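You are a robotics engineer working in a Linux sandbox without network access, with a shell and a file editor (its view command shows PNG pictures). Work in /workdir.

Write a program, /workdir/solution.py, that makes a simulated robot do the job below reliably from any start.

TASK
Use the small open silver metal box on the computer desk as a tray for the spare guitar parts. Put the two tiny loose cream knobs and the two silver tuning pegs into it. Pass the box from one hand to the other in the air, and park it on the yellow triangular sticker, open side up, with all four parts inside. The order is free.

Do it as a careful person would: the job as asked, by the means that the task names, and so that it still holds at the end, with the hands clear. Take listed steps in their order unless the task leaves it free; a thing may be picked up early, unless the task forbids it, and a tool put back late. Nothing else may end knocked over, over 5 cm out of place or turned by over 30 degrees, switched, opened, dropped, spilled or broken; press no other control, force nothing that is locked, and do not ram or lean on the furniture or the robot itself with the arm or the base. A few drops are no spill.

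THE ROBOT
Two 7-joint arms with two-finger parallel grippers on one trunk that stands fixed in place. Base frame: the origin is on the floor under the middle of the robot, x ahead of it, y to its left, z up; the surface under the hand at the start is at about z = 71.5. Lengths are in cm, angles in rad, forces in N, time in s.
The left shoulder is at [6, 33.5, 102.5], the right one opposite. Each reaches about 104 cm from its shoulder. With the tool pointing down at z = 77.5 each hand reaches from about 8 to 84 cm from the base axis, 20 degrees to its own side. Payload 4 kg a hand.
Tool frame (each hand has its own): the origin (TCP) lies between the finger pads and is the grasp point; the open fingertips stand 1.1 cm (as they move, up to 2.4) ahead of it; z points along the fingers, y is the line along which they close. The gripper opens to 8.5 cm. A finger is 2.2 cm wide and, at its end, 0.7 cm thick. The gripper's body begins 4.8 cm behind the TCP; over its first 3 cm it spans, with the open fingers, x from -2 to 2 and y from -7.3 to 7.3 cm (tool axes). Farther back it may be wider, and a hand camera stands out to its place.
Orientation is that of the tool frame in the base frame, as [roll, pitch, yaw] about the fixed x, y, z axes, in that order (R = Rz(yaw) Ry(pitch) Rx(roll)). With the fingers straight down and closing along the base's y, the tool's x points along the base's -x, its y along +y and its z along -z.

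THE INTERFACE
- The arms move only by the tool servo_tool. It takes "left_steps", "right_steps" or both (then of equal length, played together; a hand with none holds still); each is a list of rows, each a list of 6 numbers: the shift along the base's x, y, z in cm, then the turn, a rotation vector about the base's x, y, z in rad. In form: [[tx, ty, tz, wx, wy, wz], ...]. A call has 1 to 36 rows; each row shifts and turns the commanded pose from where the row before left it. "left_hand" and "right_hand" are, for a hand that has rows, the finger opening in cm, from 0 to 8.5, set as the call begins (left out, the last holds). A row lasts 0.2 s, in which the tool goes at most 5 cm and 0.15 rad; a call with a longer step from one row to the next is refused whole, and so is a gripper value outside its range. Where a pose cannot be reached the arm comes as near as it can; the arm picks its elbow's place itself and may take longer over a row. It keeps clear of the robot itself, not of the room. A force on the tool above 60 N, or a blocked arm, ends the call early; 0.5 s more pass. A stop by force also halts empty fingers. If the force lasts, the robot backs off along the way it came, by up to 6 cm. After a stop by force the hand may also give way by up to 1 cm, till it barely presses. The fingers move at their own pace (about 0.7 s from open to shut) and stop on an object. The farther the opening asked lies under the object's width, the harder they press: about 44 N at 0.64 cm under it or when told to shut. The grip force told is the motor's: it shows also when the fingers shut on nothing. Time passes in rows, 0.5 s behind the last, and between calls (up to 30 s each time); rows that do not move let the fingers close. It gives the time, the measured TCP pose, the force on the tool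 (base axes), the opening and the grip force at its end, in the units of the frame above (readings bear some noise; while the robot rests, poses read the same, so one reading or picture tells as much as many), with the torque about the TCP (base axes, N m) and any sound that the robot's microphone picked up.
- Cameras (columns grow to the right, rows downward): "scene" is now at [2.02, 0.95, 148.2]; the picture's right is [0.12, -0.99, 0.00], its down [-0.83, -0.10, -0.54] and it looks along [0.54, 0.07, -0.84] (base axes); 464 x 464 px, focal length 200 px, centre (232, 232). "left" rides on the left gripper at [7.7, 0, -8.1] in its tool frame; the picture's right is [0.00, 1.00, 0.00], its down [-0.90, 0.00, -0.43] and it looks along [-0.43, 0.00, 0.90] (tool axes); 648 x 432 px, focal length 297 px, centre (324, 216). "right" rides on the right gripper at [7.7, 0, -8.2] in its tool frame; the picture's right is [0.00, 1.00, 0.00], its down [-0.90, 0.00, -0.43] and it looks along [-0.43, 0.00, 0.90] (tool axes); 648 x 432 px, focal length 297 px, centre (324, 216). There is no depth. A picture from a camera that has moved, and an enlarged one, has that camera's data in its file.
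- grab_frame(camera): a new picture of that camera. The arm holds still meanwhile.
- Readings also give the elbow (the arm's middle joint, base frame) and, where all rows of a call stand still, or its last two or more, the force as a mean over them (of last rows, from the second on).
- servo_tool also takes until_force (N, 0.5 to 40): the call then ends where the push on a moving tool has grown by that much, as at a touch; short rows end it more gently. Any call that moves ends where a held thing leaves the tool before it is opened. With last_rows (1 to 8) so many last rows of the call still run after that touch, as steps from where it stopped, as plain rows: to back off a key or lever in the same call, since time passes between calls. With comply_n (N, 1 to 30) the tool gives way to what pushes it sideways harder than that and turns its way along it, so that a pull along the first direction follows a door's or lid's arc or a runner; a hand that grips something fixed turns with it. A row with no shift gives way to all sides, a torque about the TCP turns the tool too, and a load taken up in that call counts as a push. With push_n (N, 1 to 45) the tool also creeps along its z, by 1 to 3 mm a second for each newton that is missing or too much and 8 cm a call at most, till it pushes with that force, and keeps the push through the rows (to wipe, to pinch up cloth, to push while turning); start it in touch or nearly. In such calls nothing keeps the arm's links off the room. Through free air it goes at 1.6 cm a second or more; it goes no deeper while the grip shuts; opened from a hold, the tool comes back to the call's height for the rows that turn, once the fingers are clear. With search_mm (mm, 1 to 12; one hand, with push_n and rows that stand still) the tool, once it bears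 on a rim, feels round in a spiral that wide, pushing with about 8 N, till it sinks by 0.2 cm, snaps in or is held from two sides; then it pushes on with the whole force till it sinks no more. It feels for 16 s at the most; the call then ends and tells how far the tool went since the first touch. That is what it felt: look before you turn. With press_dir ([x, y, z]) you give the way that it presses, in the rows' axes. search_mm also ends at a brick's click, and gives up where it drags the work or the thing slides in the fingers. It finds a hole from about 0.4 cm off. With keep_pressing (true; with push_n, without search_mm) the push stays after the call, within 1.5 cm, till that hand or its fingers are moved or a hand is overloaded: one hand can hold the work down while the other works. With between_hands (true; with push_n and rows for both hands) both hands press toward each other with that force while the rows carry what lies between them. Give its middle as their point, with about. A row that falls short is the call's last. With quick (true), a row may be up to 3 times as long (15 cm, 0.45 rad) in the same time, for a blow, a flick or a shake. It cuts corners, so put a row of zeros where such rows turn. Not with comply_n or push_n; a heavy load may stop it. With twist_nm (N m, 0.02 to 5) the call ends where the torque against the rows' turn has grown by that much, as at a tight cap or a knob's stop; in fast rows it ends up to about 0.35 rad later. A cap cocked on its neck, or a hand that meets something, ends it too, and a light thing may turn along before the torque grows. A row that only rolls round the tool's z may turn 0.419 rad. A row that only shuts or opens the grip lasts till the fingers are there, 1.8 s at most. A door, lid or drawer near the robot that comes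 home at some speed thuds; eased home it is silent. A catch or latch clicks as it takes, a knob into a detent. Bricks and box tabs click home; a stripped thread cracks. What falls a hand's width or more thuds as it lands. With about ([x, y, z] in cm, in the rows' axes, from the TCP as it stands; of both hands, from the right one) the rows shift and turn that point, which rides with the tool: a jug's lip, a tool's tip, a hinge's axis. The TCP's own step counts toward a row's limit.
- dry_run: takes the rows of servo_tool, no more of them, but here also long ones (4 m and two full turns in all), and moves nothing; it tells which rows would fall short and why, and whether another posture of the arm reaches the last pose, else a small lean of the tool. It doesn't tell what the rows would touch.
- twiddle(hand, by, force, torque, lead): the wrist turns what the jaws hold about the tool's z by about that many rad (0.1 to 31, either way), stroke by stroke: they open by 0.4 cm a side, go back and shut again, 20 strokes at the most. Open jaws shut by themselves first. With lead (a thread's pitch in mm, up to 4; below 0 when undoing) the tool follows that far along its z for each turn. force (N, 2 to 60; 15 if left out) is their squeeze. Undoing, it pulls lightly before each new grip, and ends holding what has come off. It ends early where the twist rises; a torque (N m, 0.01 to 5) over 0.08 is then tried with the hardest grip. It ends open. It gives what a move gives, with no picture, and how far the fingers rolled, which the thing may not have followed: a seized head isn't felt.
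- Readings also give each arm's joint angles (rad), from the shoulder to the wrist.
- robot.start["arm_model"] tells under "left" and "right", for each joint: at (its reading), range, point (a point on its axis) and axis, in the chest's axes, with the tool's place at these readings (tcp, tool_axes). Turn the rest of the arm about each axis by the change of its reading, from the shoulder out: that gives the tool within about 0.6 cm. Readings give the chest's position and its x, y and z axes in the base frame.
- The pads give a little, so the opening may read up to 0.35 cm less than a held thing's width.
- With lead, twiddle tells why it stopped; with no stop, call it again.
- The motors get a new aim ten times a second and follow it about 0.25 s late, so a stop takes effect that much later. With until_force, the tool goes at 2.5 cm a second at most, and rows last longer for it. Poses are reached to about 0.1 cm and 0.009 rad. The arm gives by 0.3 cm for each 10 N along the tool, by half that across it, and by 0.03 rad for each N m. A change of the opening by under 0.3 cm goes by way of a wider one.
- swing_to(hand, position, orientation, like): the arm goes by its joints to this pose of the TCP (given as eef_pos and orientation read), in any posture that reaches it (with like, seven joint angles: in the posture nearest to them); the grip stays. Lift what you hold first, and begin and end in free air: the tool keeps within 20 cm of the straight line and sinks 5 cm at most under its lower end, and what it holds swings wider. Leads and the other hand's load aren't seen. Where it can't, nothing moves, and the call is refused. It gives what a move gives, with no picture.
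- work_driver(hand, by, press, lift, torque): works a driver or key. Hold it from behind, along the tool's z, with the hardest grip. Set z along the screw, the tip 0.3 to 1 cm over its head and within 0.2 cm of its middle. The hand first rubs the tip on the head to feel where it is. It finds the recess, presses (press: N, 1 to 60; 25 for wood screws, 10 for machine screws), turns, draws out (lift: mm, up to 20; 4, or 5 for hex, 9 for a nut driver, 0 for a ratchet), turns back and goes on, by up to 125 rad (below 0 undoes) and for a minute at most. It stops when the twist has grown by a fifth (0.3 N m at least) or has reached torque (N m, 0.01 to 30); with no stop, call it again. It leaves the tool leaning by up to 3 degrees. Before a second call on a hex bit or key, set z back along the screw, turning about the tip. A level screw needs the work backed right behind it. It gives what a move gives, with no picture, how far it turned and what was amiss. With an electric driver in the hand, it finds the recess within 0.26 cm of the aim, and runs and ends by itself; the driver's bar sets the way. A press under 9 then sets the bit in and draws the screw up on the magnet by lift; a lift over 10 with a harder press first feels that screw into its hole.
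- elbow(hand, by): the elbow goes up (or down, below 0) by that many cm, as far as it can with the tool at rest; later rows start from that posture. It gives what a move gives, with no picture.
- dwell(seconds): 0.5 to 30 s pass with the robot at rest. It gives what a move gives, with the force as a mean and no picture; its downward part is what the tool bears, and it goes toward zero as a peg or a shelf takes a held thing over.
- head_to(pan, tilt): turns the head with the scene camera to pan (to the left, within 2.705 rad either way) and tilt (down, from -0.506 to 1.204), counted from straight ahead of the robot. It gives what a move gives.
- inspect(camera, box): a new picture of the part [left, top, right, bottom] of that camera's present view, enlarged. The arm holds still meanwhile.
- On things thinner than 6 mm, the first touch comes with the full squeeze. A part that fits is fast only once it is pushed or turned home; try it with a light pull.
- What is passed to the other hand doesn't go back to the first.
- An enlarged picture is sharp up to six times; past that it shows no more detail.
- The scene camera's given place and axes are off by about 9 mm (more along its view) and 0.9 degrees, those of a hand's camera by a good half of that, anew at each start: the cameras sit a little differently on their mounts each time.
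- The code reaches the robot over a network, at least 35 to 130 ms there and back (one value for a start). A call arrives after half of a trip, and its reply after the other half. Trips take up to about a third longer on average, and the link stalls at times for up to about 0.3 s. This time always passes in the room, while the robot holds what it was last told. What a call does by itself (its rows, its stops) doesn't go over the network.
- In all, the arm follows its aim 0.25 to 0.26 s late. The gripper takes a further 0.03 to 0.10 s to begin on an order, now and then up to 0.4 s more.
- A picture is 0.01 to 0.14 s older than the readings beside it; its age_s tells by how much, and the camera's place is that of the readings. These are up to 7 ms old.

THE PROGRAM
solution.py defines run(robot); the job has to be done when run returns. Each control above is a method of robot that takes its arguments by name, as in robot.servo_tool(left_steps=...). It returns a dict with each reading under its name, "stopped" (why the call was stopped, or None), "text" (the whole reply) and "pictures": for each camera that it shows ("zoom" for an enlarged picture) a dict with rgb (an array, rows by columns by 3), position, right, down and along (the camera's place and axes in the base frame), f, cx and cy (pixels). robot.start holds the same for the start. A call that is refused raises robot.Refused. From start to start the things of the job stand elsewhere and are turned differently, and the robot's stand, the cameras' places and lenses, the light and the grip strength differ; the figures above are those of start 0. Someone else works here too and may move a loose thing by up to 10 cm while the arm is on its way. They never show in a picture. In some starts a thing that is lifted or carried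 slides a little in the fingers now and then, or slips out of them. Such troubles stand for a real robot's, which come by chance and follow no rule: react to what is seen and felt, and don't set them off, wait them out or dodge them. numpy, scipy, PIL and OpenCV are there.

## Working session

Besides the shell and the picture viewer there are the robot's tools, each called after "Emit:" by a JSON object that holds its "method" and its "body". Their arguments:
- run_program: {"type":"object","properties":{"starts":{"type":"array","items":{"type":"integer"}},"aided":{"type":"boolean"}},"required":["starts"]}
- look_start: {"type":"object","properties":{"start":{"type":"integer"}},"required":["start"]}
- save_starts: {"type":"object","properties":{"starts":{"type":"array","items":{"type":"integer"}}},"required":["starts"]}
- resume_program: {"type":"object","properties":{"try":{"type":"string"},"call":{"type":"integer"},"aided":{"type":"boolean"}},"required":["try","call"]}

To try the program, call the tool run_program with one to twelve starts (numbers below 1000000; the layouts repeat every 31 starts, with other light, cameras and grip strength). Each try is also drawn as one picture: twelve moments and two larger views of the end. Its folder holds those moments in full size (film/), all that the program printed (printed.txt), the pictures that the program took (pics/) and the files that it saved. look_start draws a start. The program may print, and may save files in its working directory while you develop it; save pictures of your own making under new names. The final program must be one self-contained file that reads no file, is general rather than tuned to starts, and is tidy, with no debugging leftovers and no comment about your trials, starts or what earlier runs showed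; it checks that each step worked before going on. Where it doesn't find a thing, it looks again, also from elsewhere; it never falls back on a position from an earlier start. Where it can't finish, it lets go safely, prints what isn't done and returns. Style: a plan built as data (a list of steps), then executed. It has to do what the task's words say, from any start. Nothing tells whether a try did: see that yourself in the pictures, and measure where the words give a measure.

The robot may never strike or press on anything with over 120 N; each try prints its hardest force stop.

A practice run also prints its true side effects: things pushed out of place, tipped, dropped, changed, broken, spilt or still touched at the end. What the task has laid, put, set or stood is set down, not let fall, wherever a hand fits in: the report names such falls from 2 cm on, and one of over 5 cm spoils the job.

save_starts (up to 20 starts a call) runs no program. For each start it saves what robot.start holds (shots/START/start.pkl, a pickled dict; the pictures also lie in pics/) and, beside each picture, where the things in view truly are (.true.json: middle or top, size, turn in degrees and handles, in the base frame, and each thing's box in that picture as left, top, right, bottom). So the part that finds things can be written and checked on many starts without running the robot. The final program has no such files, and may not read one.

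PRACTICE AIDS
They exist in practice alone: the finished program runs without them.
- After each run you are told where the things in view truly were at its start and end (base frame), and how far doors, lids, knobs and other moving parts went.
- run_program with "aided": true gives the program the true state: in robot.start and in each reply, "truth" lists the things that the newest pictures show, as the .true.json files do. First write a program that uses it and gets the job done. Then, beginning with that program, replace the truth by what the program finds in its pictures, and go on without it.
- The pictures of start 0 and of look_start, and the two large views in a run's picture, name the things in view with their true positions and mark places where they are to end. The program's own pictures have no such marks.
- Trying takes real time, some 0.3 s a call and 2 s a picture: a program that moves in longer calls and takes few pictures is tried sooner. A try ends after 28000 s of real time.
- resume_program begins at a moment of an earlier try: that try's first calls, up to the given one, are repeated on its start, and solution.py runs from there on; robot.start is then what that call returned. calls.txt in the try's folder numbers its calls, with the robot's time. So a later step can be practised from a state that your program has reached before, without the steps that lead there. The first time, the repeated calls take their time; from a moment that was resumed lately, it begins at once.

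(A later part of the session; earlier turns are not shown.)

View /tmp/m1.png

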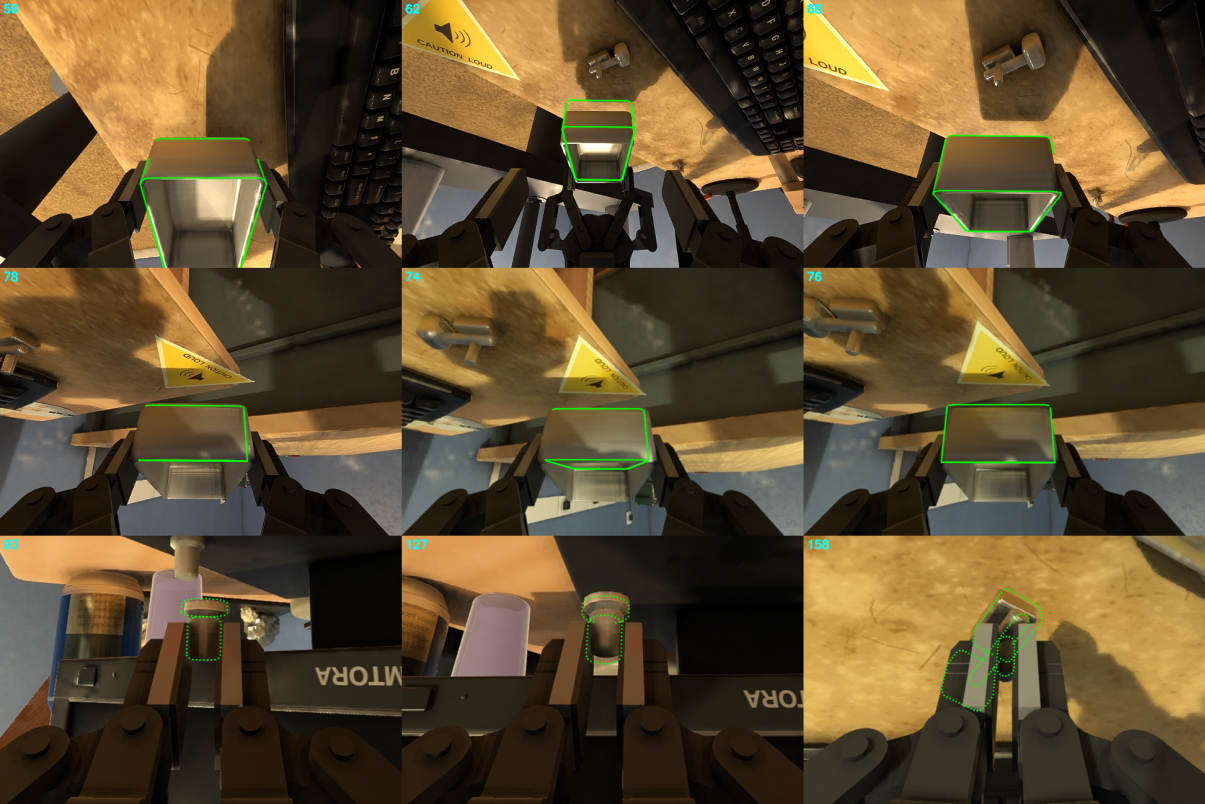

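```bash
cd /workdir && wc -l src/* && cat src/10_head* src/20_world*
```

```text
   88 src/10_head.py
  324 src/20_world.py
   73 src/40_grasps.py
  178 src/45_paths.py
  209 src/50_body.py
  242 src/60_planner.py
  141 src/62_views.py
  124 src/63_fit.py
   92 src/64_find.py
  258 src/65_look.py
  274 src/80_job.py
 2003 total
"""Pass the metal box from hand to hand, park it on the sticker and fill it with the guitar parts.

Lengths are in cm. Poses are 4 x 4 matrices in the base frame. The desk frame has its origin on the
front left corner of the desk top, with x away from the robot and z up.
"""
import copy
import itertools
from collections import Counter
from dataclasses import dataclass, field
from typing import Callable

import cv2
import numpy as np
from scipy import ndimage
from scipy.optimize import least_squares, minimize
from scipy.spatial.transform import Rotation

HANDS = ("left", "right")
OTHER = {"left": "right", "right": "left"}
UP = np.array([0.0, 0.0, 1.0])


class Trouble(Exception):
    """A step did not work; it may be tried again."""


# ---------------------------------------------------------------- poses

def pose(position=(0, 0, 0), axes=None):
    matrix = np.eye(4)
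    matrix[:3, 3] = position
    if axes is not None:
        matrix[:3, :3] = axes
    return matrix


def about_z(degrees):
    return Rotation.from_euler("z", degrees, degrees=True).as_matrix()


def aim(azimuth, tilt, flipped=False):
    """Tool axes with the fingers leaning `tilt` degrees towards `azimuth` and closing level.

    The hand camera is on the lower side, or on the upper side when flipped.
    """
    a, t = np.radians([azimuth, tilt])
    z = np.array([np.sin(t) * np.cos(a), np.sin(t) * np.sin(a), -np.cos(t)])
    y = np.array([-np.sin(a), np.cos(a), 0.0]) * (-1 if flipped else 1)
    return np.column_stack([np.cross(y, z), y, z])


def carry(frames, points):
    """Points given in a frame (or in each of several frames), in the outer frame."""
    points = np.asarray(points, float)
    if frames.ndim == 2:
        return points @ frames[:3, :3].T + frames[:3, 3]
    return points @ frames[:, :3, :3].transpose(0, 2, 1) + frames[:, None, :3, 3]


def shifted(frames, shift):
    moved = np.array(frames, float)
    moved[..., :3, 3] += shift
    return moved


def backed(frames, distance):
    """Tool poses drawn back along their fingers."""
    return shifted(frames, -distance * frames[..., :3, 2])


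def gap(a, b):
    """The shift and the turn (a rotation vector) from pose a to pose b."""
    return b[:3, 3] - a[:3, 3], Rotation.from_matrix(b[:3, :3] @ a[:3, :3].T).as_rotvec()


def unit(vectors):
    return vectors / np.maximum(np.linalg.norm(vectors, axis=-1, keepdims=True), 1e-9)


def heading(vector):
    return np.degrees(np.arctan2(vector[1], vector[0]))


def lean(frame):
    """How far a frame's z is from upright, in degrees."""
    return np.degrees(np.arccos(np.clip(frame[2, 2], -1, 1)))


# ---------------------------------------------------------------- shapes

@dataclass
class Solid:
    """A box, or an upright cylinder, swollen by `pad`."""
    frame: np.ndarray
    half: tuple
    pad: float = 0.0
    round: bool = False

    def within(self, frame):
        return Solid(frame @ self.frame, self.half, self.pad, self.round)


def block(xs, ys, zs, rounding=0.0):
    spans = np.array([xs, ys, zs], float)
    return Solid(pose(spans.mean(1)), tuple(np.diff(spans)[:, 0] / 2 - rounding), rounding)


def drum(x, y, zs, radius, rounding=0.0):
    half = np.array([radius, radius, (zs[1] - zs[0]) / 2]) - rounding
    return Solid(pose((x, y, np.mean(zs))), tuple(half), rounding, round=True)


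def rod(a, b, radius):
    a, b = np.array(a, float), np.array(b, float)
    axes = Rotation.align_vectors([b - a], [UP])[0].as_matrix()
    return Solid(pose((a + b) / 2, axes), (0, 0, np.linalg.norm(b - a) / 2), radius)


class Obstacles:
    """Signed distances to a set of solids."""

    def __init__(self, solids):
        self.solids = list(solids)
        inverse = np.linalg.inv([s.frame for s in self.solids]).astype(np.float32)
        self.axes = inverse[:, :3, :3].transpose(1, 0, 2)
        self.origin = inverse[:, :3, 3].T[:, :, None]
        self.half = np.float32([s.half for s in self.solids]).T[:, :, None]
        self.pad = np.float32([s.pad for s in self.solids])[:, None]
        self.round = np.array([s.round for s in self.solids])

    def distance(self, points):
        flat = np.asarray(points, np.float32).reshape(-1, 3)
        nearest = np.empty(len(flat), np.float32)
        for i in range(0, len(flat), 2000):
            local = np.abs(self.axes @ flat[i:i + 2000].T + self.origin)
            local[0, self.round] = np.hypot(local[0, self.round], local[1, self.round])
            local -= self.half
            local[1, self.round] = -1e3
            outside = np.sqrt((np.maximum(local, 0) ** 2).sum(0))
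            nearest[i:i + 2000] = (outside + np.minimum(local.max(0), 0) - self.pad).min(0)
        return nearest.reshape(np.shape(points)[:-1])

    def clearance(self, frames, balls):
        """The least gap of balls (rows of x, y, z, radius) that ride on each of the frames."""
        return (self.distance(carry(frames, balls[:, :3])) - balls[:, 3]).min(-1)

    def hide(self, points, eye):
        """Which of the points cannot be seen from the eye."""
        ways, lengths = unit(eye - points), np.linalg.norm(eye - points, axis=-1)
        gone, hidden = np.full(lengths.shape, 0.3), np.zeros(lengths.shape, bool)
        for _ in range(40):
            going = ~hidden & (gone < lengths - 4)
            if not going.any():
                break
            room = self.distance(points[going] + gone[going, None] * ways[going])
            hidden[going] = room < 0.05
            gone[going] += np.maximum(room, 0.4)
        return hidden


# The furniture, in the desk frame. The monitor frame lies under the front of the square screen.
DESK_DEPTH, DESK_WIDTH, DESK_HEIGHT = 50.0, 94.0, 71.5
RISER_TOP, FOOT_TOP = 8.5, 9.9
STAND_FOOT = (8.0, -79.7, 8.0)
MONITOR = pose((26.4, -83.4, 0), about_z(-36))
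DESK_TOP = block((0, DESK_DEPTH), (-DESK_WIDTH, 0), (-30, 0))
RISER = block((20.5, 52), (-93.5, -56.3), (6.5, RISER_TOP))
MONITOR_FOOT = block((-4.3, 12), (5.8, 23.8), (RISER_TOP, FOOT_TOP)).within(MONITOR)
KEYBOARD = block((-0.7, 21), (-23, 23), (0, 3.0)).within(pose((18.2, -33.3, 0), about_z(1.8)))
SUPPORTS = [DESK_TOP, drum(*STAND_FOOT[:2], (0, 1.3), STAND_FOOT[2]), KEYBOARD, RISER, MONITOR_FOOT]
FURNITURE = SUPPORTS + [
    drum(22.5, -58.5, (0, 7), 1.6),                                     # riser leg
    drum(26, -66, (0, 4), 3),                                           # what lies under the riser
    block((-5.5, -4.3), (8.5, 21), (RISER_TOP, 9.3)).within(MONITOR),   # pen
    block((-0.2, 5), (-3, 33.3), (14.7, 45.2)).within(MONITOR),         # square screen
    block((3, 7), (10, 20), (FOOT_TOP, 15)).within(MONITOR),            # its neck
    block((-6, 8), (18, 26), (27.5, 46.5)).within(MONITOR),             # headphones
    block((37.5, 44), (-54.5, -12), (0, 32.5)),                         # wide screen
    drum(27.2, -90.5, (RISER_TOP, 19), 3.2),                            # can
    drum(33, -87.5, (RISER_TOP, 15), 2.8),                              # cup
    block((-3, 3.5), (-80, -77.5), (-6, 4)),                            # clamp
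    rod((8, -79.7, 0), (8, -79.7, 32), 1.7),                            # stand
    rod((6.5, -79.7, 32.4), (9.5, -79.7, 32.4), 2.6),                   # hinge
    rod((9, -79.7, 32.4), (9, -47.8, 16.5), 1.3),                       # boom
    rod((9, -60.5, 23), (12, -59.7, 23.5), 1.2),                        # its thumb screw
    rod((9, -47.5, 16.5), (8.4, -45.5, 11), 1.0),                       # microphone clip
    rod((8.2, -42.6, 11.4), (8.2, -38.2, 27.9), 2.8),                   # microphone
    rod((8.3, -43.5, 9), (8.3, -46.5, 5.3), 0.4),                       # loop hanging from it
    block((-120, 70), (9, 90), (-70, 7)),                               # bench on the left
    block((8, 70), (15, 90), (7, 19)),                                  # things on it
    block((3, 70), (-160, -96), (-70, 24)),                             # stack on the right
    block((53, 70), (-160, 90), (-70, 150)),                            # wall
]
CLEAR_GROUND = [block((6, 14), (-66, -6), (-1, 0)), block((23, 31), (-78, -61), (RISER_TOP - 1, RISER_TOP))]
TRUNK = [
    block((-14, 18.5), (-44, 44), (80, 89.6)),
    rod((-2, 0, 0), (-2, 0, 140), 5),
    rod((0, 0, 146), (0, 0, 152), 9),
    rod((6, 33, 90), (6, 33, 101), 5),
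    rod((6, -33, 90), (6, -33, 101), 5),
]

# The things of the job. Each frame lies under the thing's middle, with x along its length.
BOX_LENGTH, BOX_WIDTH, BOX_HEIGHT, WALL, FLOOR = 12.0, 6.6, 3.6, 0.25, 0.4


def box_walls(thickness):
    x, y, heights = BOX_LENGTH / 2 - WALL, BOX_WIDTH / 2 - WALL, (0, BOX_HEIGHT)
    return ([block((-x - WALL, x + WALL), sorted((s * y, s * (y + thickness))), heights) for s in (-1, 1)]
            + [block(sorted((s * x, s * (x + thickness))), (-y - WALL, y + WALL), heights) for s in (-1, 1)])


SHAPES = {
    "box": box_walls(WALL) + [block((-BOX_LENGTH / 2, BOX_LENGTH / 2), (-BOX_WIDTH / 2, BOX_WIDTH / 2), (0, FLOOR))],
    "knob": [drum(0, 0, (0, 0.33), 0.75), drum(0, 0, (0.5, 1.8), 0.54, 0.17)],
    "peg": [block((-2.08, 0.1), (-0.78, 0.78), (0, 0.95), 0.12),    # body
            block((1.0, 2.13), (-0.87, 0.87), (0, 1.73), 0.3),      # button
            rod((-1.93, 0, 1.38), (1.0, 0, 1.38), 0.24),            # shaft
            rod((-1.0, 0, 1.6), (-1.0, 0, 2.71), 0.28)],            # post
}


def ring(count):
    angles = np.linspace(0, 2 * np.pi, count, endpoint=False)
    return np.column_stack([np.cos(angles), np.sin(angles)])


def outline_points(solid):
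    """The corners of a block, or points round both ends of a drum, without the swelling."""
    signs = [(*xy, z) for xy in (ring(16) if solid.round else itertools.product((-1, 1), repeat=2)) for z in (-1, 1)]
    return carry(solid.frame, np.unique(np.array(signs) * solid.half, axis=0))


@dataclass(eq=False)
class Thing:
    kind: str
    frame: np.ndarray
    views: list = field(default_factory=list)       # the pictures that show it where it now is

    @property
    def place(self):
        return self.frame[:3, 3]

    def solids(self):
        return [s.within(self.frame) for s in SHAPES[self.kind]]

    def balls(self):
        """Balls (rows of x, y, z, radius) that span the thing, in its own frame."""
        if self.kind == "box":
            steps = np.linspace(-1, 1, 5)
            return np.array([(x * BOX_LENGTH / 2, y * BOX_WIDTH / 2, z, 0)
                             for x in steps for y in steps[::2] for z in (0, BOX_HEIGHT)])
        return np.array([(*point, s.pad) for s in SHAPES[self.kind] for point in outline_points(s)[::3 if s.round else 1]])

    def bottom(self):
        balls = self.balls()
        return (carry(self.frame, balls[:, :3])[:, 2] - balls[:, 3]).min()


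# ---------------------------------------------------------------- the hand and the arm

PAD_HALF, PAD_THICK = 1.1, 0.65
HAND_BODY = np.array([
    (0, 0, -27, 5.8), (0, 0, -23, 5.2), (0, 0, -19, 4.7), (0, 0, -16, 4.5), (0, 0, -13.5, 4.4), (0, 0, -11.3, 4.2),
    (0, 1.8, -7.4, 2.7), (0, -1.8, -7.4, 2.7), (-4.1, 0, -9.7, 2.4), (-4.1, 0, -11.6, 2.4),
    (8.3, 0.6, -10.1, 2.2), (8.3, -0.6, -10.1, 2.2), (5.5, 0, -11.5, 1.3),
    (5.8, 2.7, -15.5, 3.1), (5.8, 0, -15.5, 3.1), (5.8, -2.7, -15.5, 3.1)])


def tip_reach(opening):
    """How far the fingertips stand ahead of the TCP."""
    return np.interp(opening, (0, 1.5, 3.5, 5, 6.6, 7.6, 8.5), (2.4, 2.4, 2.3, 2.1, 1.75, 1.45, 1.1))


def finger_balls(opening, fine=True):
    """Both fingers with their links, as balls in the tool frame."""
    tip, inner = tip_reach(opening), opening / 2
    across = np.linspace(-PAD_HALF, PAD_HALF, 5 if fine else 2)
    balls = [(x, inner + y, tip - back, 0) for x in across
             for y, backs in ((0, (0, 0.6, 1.2, 1.9, 2.7)), (PAD_THICK, (0,)), (2 * PAD_THICK, (0.7, 1.3, 2, 2.7, 3.4)))
             for back in (backs if fine else backs[:1])]
    knuckle = np.array([inner + 2.45, tip - 4.9])
    elbow = np.array([np.interp(opening, (0, 3.5, 8.5), (5.6, 6.0, 6.3)), np.interp(opening, (0, 8.5), (-7, -9))])
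    for x in (-0.9, 0, 0.9):
        balls += [(x, *(knuckle + share * (elbow - knuckle)), 0.85) for share in (0, 0.25, 0.5, 0.75, 1)]
        balls += [(1.45 * x, inner + 0.8, tip - 4.5, 0.75), (1.45 * x, inner / 2 + 1.0, tip / 2 - 6.3, 0.8)]
    balls = np.array(balls)
    return np.vstack([balls, balls * (1, -1, 1, 1)])


def hand_balls(opening, fine=True):
    return np.vstack([HAND_BODY, finger_balls(opening, fine)])


class Arm:
    """Kinematics of one arm, from the model that the robot tells."""
    LINKS = ((1, 3, np.linspace(0.45, 0.85, 3), 6.5), (3, 5, np.zeros(1), 8.0),
             (3, 5, np.linspace(0.2, 0.8, 4), 5.8), (3, 5, np.ones(1), 6.5))

    def __init__(self, start, hand):
        model = start["arm_model"][hand]
        chest = pose(start["chest position"], np.array(start["chest axes"]).T)
        self.rest = np.array(model["at"])
        self.low, self.high = np.array(model["range"]).T
        self.points = carry(chest, model["point"])
        self.axes = unit(np.array(model["axis"]) @ chest[:3, :3].T)
        self.tool = chest @ pose(model["tcp"], Rotation.from_matrix(np.array(model["tool_axes"]).T).as_matrix())
        self.cross = np.array([np.cross(np.eye(3), axis) for axis in self.axes])
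        tool, points, axes = (v[0] for v in self.forward(np.zeros(7)))
        self.shoulder, self.straight = points[1], tool[:3, :3]
        self.upper, self.lower = points[3, 2] - points[1, 2], points[5, 2] - points[3, 2]
        self.wrist = tool[2, 3] - points[5, 2]
        self.signs = np.sign(axes.sum(1))

    def forward(self, joints):
        """Tool poses, and a point and the direction of each joint axis, for rows of joint angles."""
        turn = (np.atleast_2d(joints) - self.rest)[:, :, None, None]
        spins = np.eye(3) + np.sin(turn) * self.cross + (1 - np.cos(turn)) * (self.cross @ self.cross)
        link = np.tile(np.eye(4), (len(turn), 1, 1))
        points, axes = np.empty((2, len(turn), 7, 3))
        for j in range(7):
            points[:, j] = link[:, :3, :3] @ self.points[j] + link[:, :3, 3]
            axes[:, j] = link[:, :3, :3] @ self.axes[j]
            link[:, :3, :3] = link[:, :3, :3] @ spins[:, j]
            link[:, :3, 3] = points[:, j] - link[:, :3, :3] @ self.points[j]
        return link @ self.tool, points, axes

    def follow(self, joints, targets, rounds=6):
        """The joint angles nearest to the given ones that reach the targets, and whether they do."""
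        joints = np.array(np.atleast_2d(joints), float)
        for _ in range(rounds):
            tools, points, axes = self.forward(joints)
            turn = Rotation.from_matrix(targets[..., :3, :3] @ tools[:, :3, :3].transpose(0, 2, 1)).as_rotvec()
            error = np.hstack([(targets[..., :3, 3] - tools[:, :3, 3]) / 30, turn])
            rates = np.concatenate([np.cross(axes, tools[:, None, :3, 3] - points) / 30, axes], 2)
            step = rates @ np.linalg.solve(rates.transpose(0, 2, 1) @ rates + 2e-4 * np.eye(6), error[..., None])
            joints += step[..., 0] * np.minimum(1, 0.3 / (np.abs(step).max(1) + 1e-9))
        return joints, np.linalg.norm(error, axis=1) < 2e-3

    def slack(self, joints):
        """How far the joints are from their ends, the elbow from being stretched."""
        low = self.low + (0, 0, 0, 0.15, 0, 0, 0)
        return np.minimum(joints - low, self.high - joints).min(-1)

    def reaches(self, targets):
        span = np.linalg.norm(targets[..., :3, 3] - self.wrist * targets[..., :3, 2] - self.shoulder, axis=-1)
        return (span > 27) & (span < self.upper + self.lower - 0.6)

    def postures(self, target):
        """Joint angles that reach a tool pose, for a range of elbow places and both ways of each wrist."""
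        if not self.reaches(target):
            return np.empty((0, 7))
        line = target[:3, 3] - self.wrist * target[:3, 2] - self.shoulder
        span = np.linalg.norm(line)
        line = line / span
        along = (self.upper ** 2 - self.lower ** 2 + span ** 2) / (2 * span)
        side = unit(np.cross(line, UP))
        swivel = np.radians(np.arange(-100, 101, 12.5))[:, None]
        elbow = along * line + np.sqrt(self.upper ** 2 - along ** 2) * (
            np.cos(swivel) * np.cross(side, line) + np.sin(swivel) * side)
        upper, lower = unit(elbow), unit(span * line - elbow)
        hinge = unit(np.cross(upper, lower))
        upper_axes, lower_axes = (np.stack([np.cross(hinge, v), hinge, v], 2) for v in (upper, lower))
        hand_axes = lower_axes.transpose(0, 2, 1) @ target[:3, :3] @ self.straight.T
        bend = np.arccos((upper * lower).sum(1))[:, None]
        joints = np.vstack([np.hstack([self.ball_joint(upper_axes, a), bend, self.ball_joint(hand_axes, b)])
                            for a in (1, -1) for b in (1, -1)]) * self.signs
        joints = joints[self.slack(joints) > -0.05]
        if not len(joints):
            return joints
        joints, reached = self.follow(joints, target)
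        return joints[reached & (self.slack(joints) > 0.08)]

    @staticmethod
    def ball_joint(axes, way):
        """The turns about z, y and z that give these axes."""
        return np.column_stack([np.arctan2(way * axes[:, 1, 2], way * axes[:, 0, 2]),
                                way * np.arccos(np.clip(axes[:, 2, 2], -1, 1)),
                                np.arctan2(way * axes[:, 2, 1], -way * axes[:, 2, 0])])

    def link_balls(self, points):
        """Centres and radii of balls that cover the upper arm and the forearm."""
        centres = [points[:, None, a] + shares[:, None] * (points[:, None, b] - points[:, None, a])
                   for a, b, shares, _ in self.LINKS]
        return np.concatenate(centres, 1), np.concatenate([np.full(len(s), r) for _, _, s, r in self.LINKS])

    def gaps(self, joints, balls, obstacles):
        """The tool poses, and the gaps to the obstacles of the links and of balls that ride on the tool."""
        tools, points, _ = self.forward(joints)
        centres, radii = self.link_balls(points)
        return tools, obstacles.distance(centres) - radii, obstacles.distance(carry(tools, balls[:, :3])) - balls[:, 3]

    def clearance(self, joints, balls, obstacles):
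        return np.hstack(self.gaps(joints, balls, obstacles)[1:]).min(1)

    def solids(self, joints, opening):
        """The arm and its hand as an obstacle to the other one."""
        (tool,), (points,), _ = self.forward(joints)
        return [rod(points[1], points[3], 6), rod(points[3], points[5], 5.5)] + hand_solids(tool, opening)


def hand_solids(tool, opening):
    tip, inner = tip_reach(opening), opening / 2
    parts = [rod((0, 0, -31), (0, 0, -24), 5.5), drum(0, 0, (-24, -10), 4.0),
             block((-2.1, 2.1), (-7.4, 7.4), (-10, -5.5)), block((-2, 2), (-inner - 4, inner + 4), (-5.5, tip - 4)),
             block((-5.6, 0), (-1.8, 1.8), (-12.6, -8.2)), block((0, 10), (-1.7, 1.7), (-12.5, -8.2)),
             block((0, 8), (-4.8, 4.8), (-18.2, -13))]
    parts += [block((-PAD_HALF, PAD_HALF), sorted((s * inner, s * (inner + 2 * PAD_THICK))), (tip - 4, tip))
              for s in (-1, 1)]
    return [part.within(tool) for part in parts]
```

```bash
cd /workdir && cat src/40_grasps* src/45_paths* src/50_body*
```

```text
# ---------------------------------------------------------------- ways to hold things

@dataclass
class Grip:
    """Where the pads meet a thing, in its frame. Without an axis they close across its z from any side."""
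    point: tuple
    axis: tuple
    width: float
    opening: float
    depth: float        # how far the pads' lowest corner goes below the point
    cost: float = 0.0
    offsets: tuple = (0.0,)


GRIPS = {
    "knob": [Grip((0, 0, 1.2), None, 1.1, opening, 0.65, cost, (0, -0.3, 0.3, -0.55, 0.55))
             for opening, cost in ((3.0, 0), (2.2, 0.5))],
    "peg": [Grip((-1.0, 0, 2.45), None, 0.6, 2.6, 0.55),            # post
            Grip((-1.1, 0, 0.7), (0, 1, 0), 1.6, 3.6, 0.45, 1.0),   # body
            Grip((1.55, 0, 0.87), (0, 1, 0), 1.75, 3.6, 0.6, 1.2),  # button
            Grip((1.55, 0, 0.87), (0, 0, 1), 1.75, 3.6, 0.6, 1.2),
            Grip((0, 0, 0.75), (1, 0, 0), 4.3, 6.0, 0.5, 2.0)],     # both ends
    "box": [Grip((x, 0, 2.4), (0, 1, 0), BOX_WIDTH, 8.5, 1.3, 0.1 * abs(x)) for x in (-4.2, -3, 0, 3, 4.2)]
    + [Grip((s * (BOX_LENGTH - WALL) / 2, 0, 2.5), (1, 0, 0), WALL, 2.6, 1.1, 2.0) for s in (-1, 1)]
    + [Grip((x, s * (BOX_WIDTH - WALL) / 2, 2.5), (0, 1, 0), WALL, 2.6, 1.1, 2.5)
       for x in (-3, 0, 3) for s in (-1, 1)],
}
TILTS = (0, 10, 20, 28, 35, 42, 48, 54)


@dataclass
class Grasp:
    tool: np.ndarray
    grip: Grip
    cost: float


def tool_for(point, azimuth, tilt, flipped, width, depth, offset=0.0):
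    """The tool pose that puts the middle of the pads' level chord on a point, `depth` over their lowest corner."""
    axes = aim(azimuth, tilt, flipped)
    t = np.radians(max(tilt, 0.01))
    ahead = about_z(azimuth)[:, 0]
    front = min(depth / np.tan(t), (2 * PAD_HALF - depth * np.sin(t)) / np.cos(t))
    corner = point - depth * UP + (offset - (front - depth * np.tan(t)) / 2) * ahead
    tip = corner + PAD_HALF * (np.cos(t) * ahead + np.sin(t) * UP)
    return pose(tip - tip_reach(width) * axes[:, 2], axes)


def grasps_of(thing):
    """For each grip that suits the way the thing lies, its grasps from all sides."""
    axes = thing.frame[:3, :3]
    ground = thing.bottom()
    for grip in GRIPS[thing.kind]:
        if grip.axis is None and abs(axes[2, 2]) > 0.9:
            azimuths = np.arange(0, 360, 10)
        else:
            closing = unit(np.cross(UP, axes[:, 2])) if grip.axis is None else axes @ grip.axis
            if abs(closing[2]) > 0.35:
                continue
            azimuths = heading(closing) + np.array([-90, 90])
        point = carry(thing.frame, grip.point)
        depth = min(grip.depth, point[2] - ground - 0.25)
        yield grip, [Grasp(tool_for(point, azimuth, tilt, flipped, grip.width, depth, offset), grip,
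                           grip.cost + (tilt / 40) ** 2 + 0.3 * flipped + 4 * offset ** 2 + abs(offset))
                     for azimuth, tilt, flipped, offset
                     in itertools.product(azimuths, TILTS, (False, True), grip.offsets)]


def shortfall(clearance, wanted):
    """A cost that grows from 0 to 1 as a clearance shrinks from what is wanted to nothing."""
    return np.maximum(1 - clearance / wanted, 0) ** 2


# ---------------------------------------------------------------- ways through the room

class PathFinder:
    """Finds a way through joint space that keeps an arm clear, and what it carries low over clear ground."""
    SWEEP = np.array([60, 70, 45, 50, 25, 33, 10.0])    # cm that the hand moves for a radian of each joint

    def __init__(self, arm, balls, obstacles, desk, load, random):
        self.arm, self.balls, self.obstacles, self.desk, self.load, self.random = arm, balls, obstacles, desk, load, random
        self.ground = Obstacles([solid.within(desk) for solid in CLEAR_GROUND])
        self.ends = self.at_ends = self.margin = None

    def plan(self, start, goal):
        """The postures to swing through."""
        self.ends = np.array([start, goal])
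        self.at_ends = self.arm.clearance(self.ends, self.balls, self.obstacles)
        ways = []
        for sketch in [[start, goal]] + [[start, via, goal] for via in self.low_passes()] + [None] * 3:
            if sketch is None and ways:
                break
            self.margin = 1.8
            path = sketch or self.search(start, goal)
            self.margin = 1.2
            if path:
                relaxed, cost = self.relax(path)
                if all(map(self.free, relaxed, relaxed[1:])):
                    ways.append((cost, relaxed))
                elif sketch is None:
                    ways.append((np.inf, np.vstack([self.line(a, b, 6)[:-1] for a, b in zip(path, path[1:])] + [goal])))
        if not ways:
            raise Trouble("no free way for the arm")
        return self.corners(min(ways, key=lambda way: way[0])[1], 7 if self.load else 60)[1:]

    def room(self, joints):
        """Positive where the arm keeps its margin, which shrinks towards ends that are tighter themselves."""
        near_ends = (0.8 * self.at_ends - 0.15 + 0.06 * self.length(joints[:, None], self.ends)).min(1)
        return self.arm.clearance(joints, self.balls, self.obstacles) - np.minimum(self.margin, near_ends)

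    def strain(self, joints):
        tools, links, gaps = self.arm.gaps(joints, self.balls, self.obstacles)
        pressure = np.hstack([shortfall(links, 5.5), shortfall(gaps, np.where(self.balls[:, 3] > 0, 3.6, 3.0))])
        total = 25 * np.linalg.norm(pressure, axis=1) + 3 * shortfall(self.arm.slack(joints), 0.3)
        if self.load:
            away = self.ground.distance(carry(tools, [self.load.frame[:3, 3]]))[:, 0]
            total += 1.0 * np.hypot(np.maximum(away - 2.5, 0), 1)
            if self.load.thing.kind == "box":
                total += 300 * (1 - tools[:, 2, :3] @ self.load.up)
        return total

    def low_passes(self):
        """Postures half way along a long carry that hold the load just over the front strip of the desk."""
        ends = carry(np.linalg.inv(self.desk), self.arm.forward(self.ends)[0][:, :3, 3])
        if not self.load or self.load.thing.kind == "box" or np.linalg.norm(ends[1] - ends[0]) < 25:
            return []
        passes = []
        for x in (2, 9, 15):
            place = carry(self.desk, (x, ends[:, 1].mean(), 6))
            joints = np.vstack([self.arm.postures(pose(place, aim(azimuth, tilt)))
                                for azimuth in range(0, 360, 30) for tilt in (-15, 0, 15, 35)])
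            if len(joints):
                costs = 10 * self.strain(joints) + 0.003 * (self.length(joints[:, None], self.ends) ** 2).sum(1)
                passes.append((costs.min(), joints[np.argmin(costs)]))
        return [joints for _, joints in sorted(passes, key=lambda option: option[0])[:2]]

    def length(self, a, b):
        return np.linalg.norm((a - b) * self.SWEEP, axis=-1)

    def line(self, a, b, step=1.2):
        return np.linspace(a, b, int(self.length(a, b) / step) + 2)

    def free(self, a, b):
        line = self.line(a, b)
        return all(self.room(part).min() > 0 for part in (line[3::7], line) if len(part))

    def extend(self, tree, goal, limit):
        """Grows a tree of (joints, parent) towards a goal; tells whether it grew and whether it arrived."""
        near = int(np.argmin(self.length(np.array([node for node, _ in tree]), goal)))
        line = self.line(tree[near][0], goal)
        count = 1
        while count < min(len(line), limit):
            blocked = self.room(line[count:count + 10]) <= 0
            count += int(np.argmax(blocked)) if blocked.any() else len(blocked)
            if blocked.any():
                break
        if count > 2 or count == len(line):
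            tree.append((line[count - 1], near))
        return count > 2 or count == len(line), count == len(line)

    def search(self, start, goal, rounds=600):
        if self.free(start, goal):
            return [start, goal]
        trees = [[(start, None)], [(goal, None)]]
        for i in range(rounds):
            spread = self.random.choice((0.15, 0.3, 0.6)) * (1 + 2 * i / rounds)
            sample = start + self.random.uniform(-0.1, 1.1) * (goal - start) + self.random.normal(0, spread, 7)
            sample = np.clip(sample, self.arm.low + 0.1, self.arm.high - 0.1)
            mine, other = trees[i % 2], trees[1 - i % 2]
            if self.extend(mine, sample, 21)[0] and self.extend(other, mine[-1][0], np.inf)[1]:
                return self.shorten(self.branch(trees[0])[::-1] + self.branch(trees[1])[1:])
        return None

    @staticmethod
    def branch(tree):
        nodes, index = [], len(tree) - 1
        while index is not None:
            node, index = tree[index]
            nodes.append(node)
        return nodes

    def shorten(self, path):
        for i in range(60):
            if len(path) > 2:
                a, b = sorted(self.random.choice(len(path) - 1, 2, replace=False))
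                cut = [path[k] + self.random.uniform() * (path[k + 1] - path[k]) for k in (a, b)]
                if self.free(*cut):
                    path = path[:a + 1] + cut + path[b + 1:]
            if i % 20 == 19:
                kept = [0]
                while kept[-1] < len(path) - 1:
                    later = range(len(path) - 1, kept[-1] + 1, -1)
                    kept.append(next((k for k in later if self.free(path[kept[-1]], path[k])), kept[-1] + 1))
                path = [path[k] for k in kept]
        return path

    def spaced(self, path, step):
        marks = np.r_[0, np.cumsum(self.length(np.array(path[1:]), np.array(path[:-1])))]
        even = np.linspace(0, marks[-1], int(np.clip(marks[-1] / step, 3, 50)) + 1)
        return np.column_stack([np.interp(even, marks, column) for column in np.transpose(path)])

    def relax(self, path):
        """Lets a path settle like an elastic band to the least strain along its length; tells that cost too."""
        probes = np.vstack([np.zeros(7), 0.05 * np.eye(7)])

        def cost(flat):
            nodes = np.vstack([band[0], flat.reshape(-1, 7), band[-1]])
            steps = np.diff(nodes, axis=0)
            lengths = np.linalg.norm(steps, axis=1, keepdims=True) + 1e-6
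            middles = (nodes[1:] + nodes[:-1])[:, None] / 2
            strains = 1 + self.strain(((middles + probes) / self.SWEEP).reshape(-1, 7)).reshape(-1, 8)
            push = lengths * (strains[:, 1:] - strains[:, :1]) / 0.05 / 2
            pull = steps * (strains[:, :1] / lengths + 2 * stiffness)
            slope = push[1:] + push[:-1] + pull[:-1] - pull[1:]
            return (strains[:, :1] * lengths + stiffness * lengths ** 2).sum(), slope.ravel()

        last, stiffness = np.inf, 0.15
        for _ in range(10):
            band = self.spaced(path, 6) * self.SWEEP
            low = np.maximum(band[1:-1] - 5, (self.arm.low + 0.1) * self.SWEEP).ravel()
            high = np.minimum(band[1:-1] + 5, (self.arm.high - 0.1) * self.SWEEP).ravel()
            result = minimize(cost, band[1:-1].ravel(), jac=True, method="L-BFGS-B", options={"maxfun": 10},
                              bounds=np.column_stack([low, np.maximum(low, high)]))
            path = np.vstack([band[0], result.x.reshape(-1, 7), band[-1]]) / self.SWEEP
            if result.fun > 0.97 * last:
                break
            last = result.fun
        return path, result.fun

    def corners(self, path, stride):
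        """Fewer postures for the same way, between which the tool goes `stride` at most, nearly straight."""
        path = np.array(path)
        track = self.arm.forward(path)[0][:, :3, 3]

        def direct(i, k):
            line = self.line(path[i], path[k])
            places = self.arm.forward(line)[0][:, :3, 3]
            return (self.length(path[i:k, None], line).min(1).max() < 3 and np.abs(path[k] - path[i]).max() < 2
                    and np.linalg.norm(track[k] - track[i]) < stride
                    and np.linalg.norm(places - np.linspace(track[i], track[k], len(line)), axis=1).max() < 10
                    and places[:, 2].min() > min(track[i, 2], track[k, 2]) - 2 and self.free(path[i], path[k]))

        kept = [0]
        while kept[-1] < len(path) - 1:
            end = kept[-1] + 1
            while end < len(path) - 1 and direct(kept[-1], end + 1):
                end += 1
            kept.append(end)
        return path[kept]


# ---------------------------------------------------------------- moving

@dataclass
class Load:
    """A held thing: its frame and what was up as it lay, both in tool axes, and its width in the fingers."""
    thing: Thing
    frame: np.ndarray
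    up: np.ndarray
    grip: Grip
    width: float

    @classmethod
    def taken(cls, thing, tool, grip):
        return cls(thing, np.linalg.inv(tool) @ thing.frame, tool[2, :3], grip, grip.width)

    def balls(self):
        balls = self.thing.balls()
        return np.column_stack([carry(self.frame, balls[:, :3]), balls[:, 3]])


@dataclass
class Routes:
    """The postures from which an arm can follow a chain of straight moves, and where each one ends."""
    first: np.ndarray
    last: np.ndarray
    cost: np.ndarray

    def __len__(self):
        return len(self.cost)

    def costs_from(self, joints):
        return self.cost + np.linalg.norm((self.first - np.asarray(joints)[..., None, :]) * JOINT_COST, axis=-1)

    def best(self, joints, then=None):
        """The best first posture when coming from `joints`, with an eye on the routes that follow."""
        costs = self.costs_from(joints)
        if then is not None:
            costs = costs + 2 * then.costs_from(self.last).min(1)
        return self.first[np.argmin(costs)]


JOINT_COST = np.array([1, 1.2, 0.8, 1, 0.7, 0.8, 0.6])
REST = {"left": (26, 47, 112), "right": (26, -47, 114)}


class Body:
    """The robot, what it holds, what it knows to stand around it, and its collision-free moves."""

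    def __init__(self, robot):
        self.robot, self.state = robot, robot.start
        self.arms = {hand: Arm(robot.start, hand) for hand in HANDS}
        self.loads = dict.fromkeys(HANDS)
        self.desk = None
        self.doubt = 0.0        # how far the furniture may be from where it is believed to be
        self.things = []
        self.contents = []      # the parts in the box, in its frame; they are not among the things
        self.lost = {}          # by kind, the frame in which a missing thing was last
        self.random = np.random.default_rng(0)

    def call(self, control, **arguments):
        try:
            reply = getattr(self.robot, control)(**arguments)
        except self.robot.Refused as refusal:
            raise Trouble(f"{control} was refused: {refusal}") from None
        if "left_eef_pos" in reply:
            self.state = reply
        return reply

    def tool(self, hand):
        axes = Rotation.from_euler("xyz", self.state[f"{hand}_orientation"]).as_matrix()
        return pose(self.state[f"{hand}_eef_pos"], axes)

    def joints(self, hand):
        return np.array(self.state[f"{hand}_joint angles"])

    def opening(self, hand):
        return float(np.clip(self.state[f"{hand}_width"], 0, 8.5))

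    # What is in the way.

    def furniture(self):
        return [Solid(self.desk @ s.frame, s.half, s.pad + self.doubt, s.round) for s in FURNITURE]

    def held(self):
        """The things in the hands, at their present places."""
        for hand, load in self.loads.items():
            if load:
                load.thing.frame = self.tool(hand) @ load.frame
        return [load.thing for load in self.loads.values() if load]

    def loose(self, but=()):
        return [s for thing in self.things if thing not in [*but, *self.held()] for s in thing.solids()]

    def known(self, kind):
        return [thing for thing in self.things if thing.kind == kind]

    def stowed(self, box):
        return [Thing(part.kind, box.frame @ part.frame) for part in self.contents]

    def stow(self, part, box):
        self.things.remove(part)
        part.frame = np.linalg.inv(box.frame) @ part.frame
        self.contents.append(part)

    def lose(self, thing):
        self.things.remove(thing)
        self.lost[thing.kind] = thing.frame

    def other_arm(self, hand):
        other = OTHER[hand]
        solids = self.arms[other].solids(self.joints(other), self.opening(other))
        load = self.loads[other]
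        return solids + (Thing(load.thing.kind, self.tool(other) @ load.frame).solids() if load else [])

    def obstacles(self, hand):
        return Obstacles(self.furniture() + TRUNK + self.loose() + self.other_arm(hand))

    def balls(self, hand):
        balls, load = hand_balls(self.opening(hand), fine=False), self.loads[hand]
        return np.vstack([balls, load.balls()]) if load else balls

    def routes(self, hand, poses, beside=()):
        """The postures from which straight moves through these poses keep the arm's links clear."""
        arm = self.arms[hand]
        first = arm.postures(poses[0]) if arm.reaches(np.array(poses)).all() else np.empty((0, 7))
        if not len(first):
            return Routes(first, first, np.empty(0))
        obstacles = Obstacles(self.furniture() + TRUNK + list(beside))
        joints, good = first, np.ones(len(first), bool)
        slack, room = np.full((2, len(first)), np.inf)
        for target in poses:
            joints, reached = arm.follow(joints, target)
            tools, points, _ = arm.forward(joints)
            centres, radii = arm.link_balls(points)
            room = np.minimum(room, (obstacles.distance(centres) - radii).min(1))
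            slack = np.minimum(slack, arm.slack(joints))
            good &= reached
        good &= (room > 0.7) & (slack > 0.08) & (obstacles.clearance(np.array(poses), HAND_BODY).min() > 0.2)
        cost = 3 * shortfall(room, 5) + 3 * shortfall(slack, 0.45) + (np.maximum(140 - points[:, 3, 2], 0) / 25) ** 2
        return Routes(first[good], joints[good], cost[good])

    # Moves.

    def check_loads(self, reply):
        if "left the tool" in (reply["stopped"] or ""):
            self.call("dwell", seconds=1)
        for hand, load in self.loads.items():
            if load and self.opening(hand) < load.width - max(0.35 * load.width, 0.12):
                self.held()
                self.loads[hand] = None
                if load.thing not in self.held():
                    self.lose(load.thing)
                raise Trouble(f"the {load.thing.kind} slipped out of the {hand} hand")

    def line(self, hand, target, step=1.5, touch=None):
        """A straight move. With `touch` (N) it ends at a contact and tells whether there was one."""
        shift, turn = gap(self.tool(hand), target)
        rows = int(min(max(np.linalg.norm(shift) / step, np.linalg.norm(turn) / 0.06) + 1, 36))
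        guard = {"until_force": touch} if touch else {}
        reply = self.call("servo_tool", **{f"{hand}_steps": [(np.r_[shift, turn] / rows).tolist()] * rows}, **guard)
        self.check_loads(reply)
        if reply["stopped"] and touch:
            return True
        shift, turn = gap(self.tool(hand), target)
        if np.linalg.norm(shift) > 0.8 or np.linalg.norm(turn) > 0.08:
            raise Trouble(f"the {hand} hand fell short of its aim ({reply['stopped']})")
        return False

    def feel(self, hand, target, step, touch):
        """A straight move that ends at a lasting contact; tells how far short of the target it ended."""
        short = np.inf
        for _ in range(3):
            touched = self.line(hand, target, step, touch)
            before, short = short, np.linalg.norm(gap(self.tool(hand), target)[0])
            if not touched or short < 0.45 or before - short < 0.35:
                break
        return short

    def fingers(self, hand, opening):
        if abs(opening - self.opening(hand)) > 0.15:
            self.call("servo_tool", **{f"{hand}_steps": [[0.0] * 6] * 2, f"{hand}_hand": float(np.clip(opening, 0, 8.5))})

    def swing(self, hand, joints):
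        (tool,), _, _ = self.arms[hand].forward(joints)
        reply = self.call("swing_to", hand=hand, position=tool[:3, 3].tolist(), like=joints.tolist(),
                          orientation=Rotation.from_matrix(tool[:3, :3]).as_euler("xyz").tolist())
        self.check_loads(reply)
        if np.linalg.norm(gap(self.tool(hand), tool)[0]) > 1.5:
            raise Trouble(f"the {hand} arm did not arrive ({reply['stopped']})")

    def travel(self, hand, goal):
        """Takes the arm to a posture round everything that is known; with a load, slowly and low over clear ground."""
        start, load = self.joints(hand), self.loads[hand]
        if np.abs(goal - start).max() > 0.01:
            finder = PathFinder(self.arms[hand], self.balls(hand), self.obstacles(hand), self.desk, load, self.random)
            for joints in finder.plan(start, goal):
                self.swing(hand, joints)

    def at_rest(self, hand):
        return np.linalg.norm(self.tool(hand)[:3, 3] - REST[hand]) < 2

    def rest(self, hand):
        """Takes an empty hand out of the way, to the robot's own side."""
        if not self.at_rest(hand) and not self.loads[hand]:
            options = [self.routes(hand, [pose(REST[hand], aim(azimuth, 0))]) for azimuth in range(0, 360, 60)]
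            routes = min(filter(len, options), key=lambda option: option.costs_from(self.joints(hand)).min())
            self.travel(hand, routes.best(self.joints(hand)))
```

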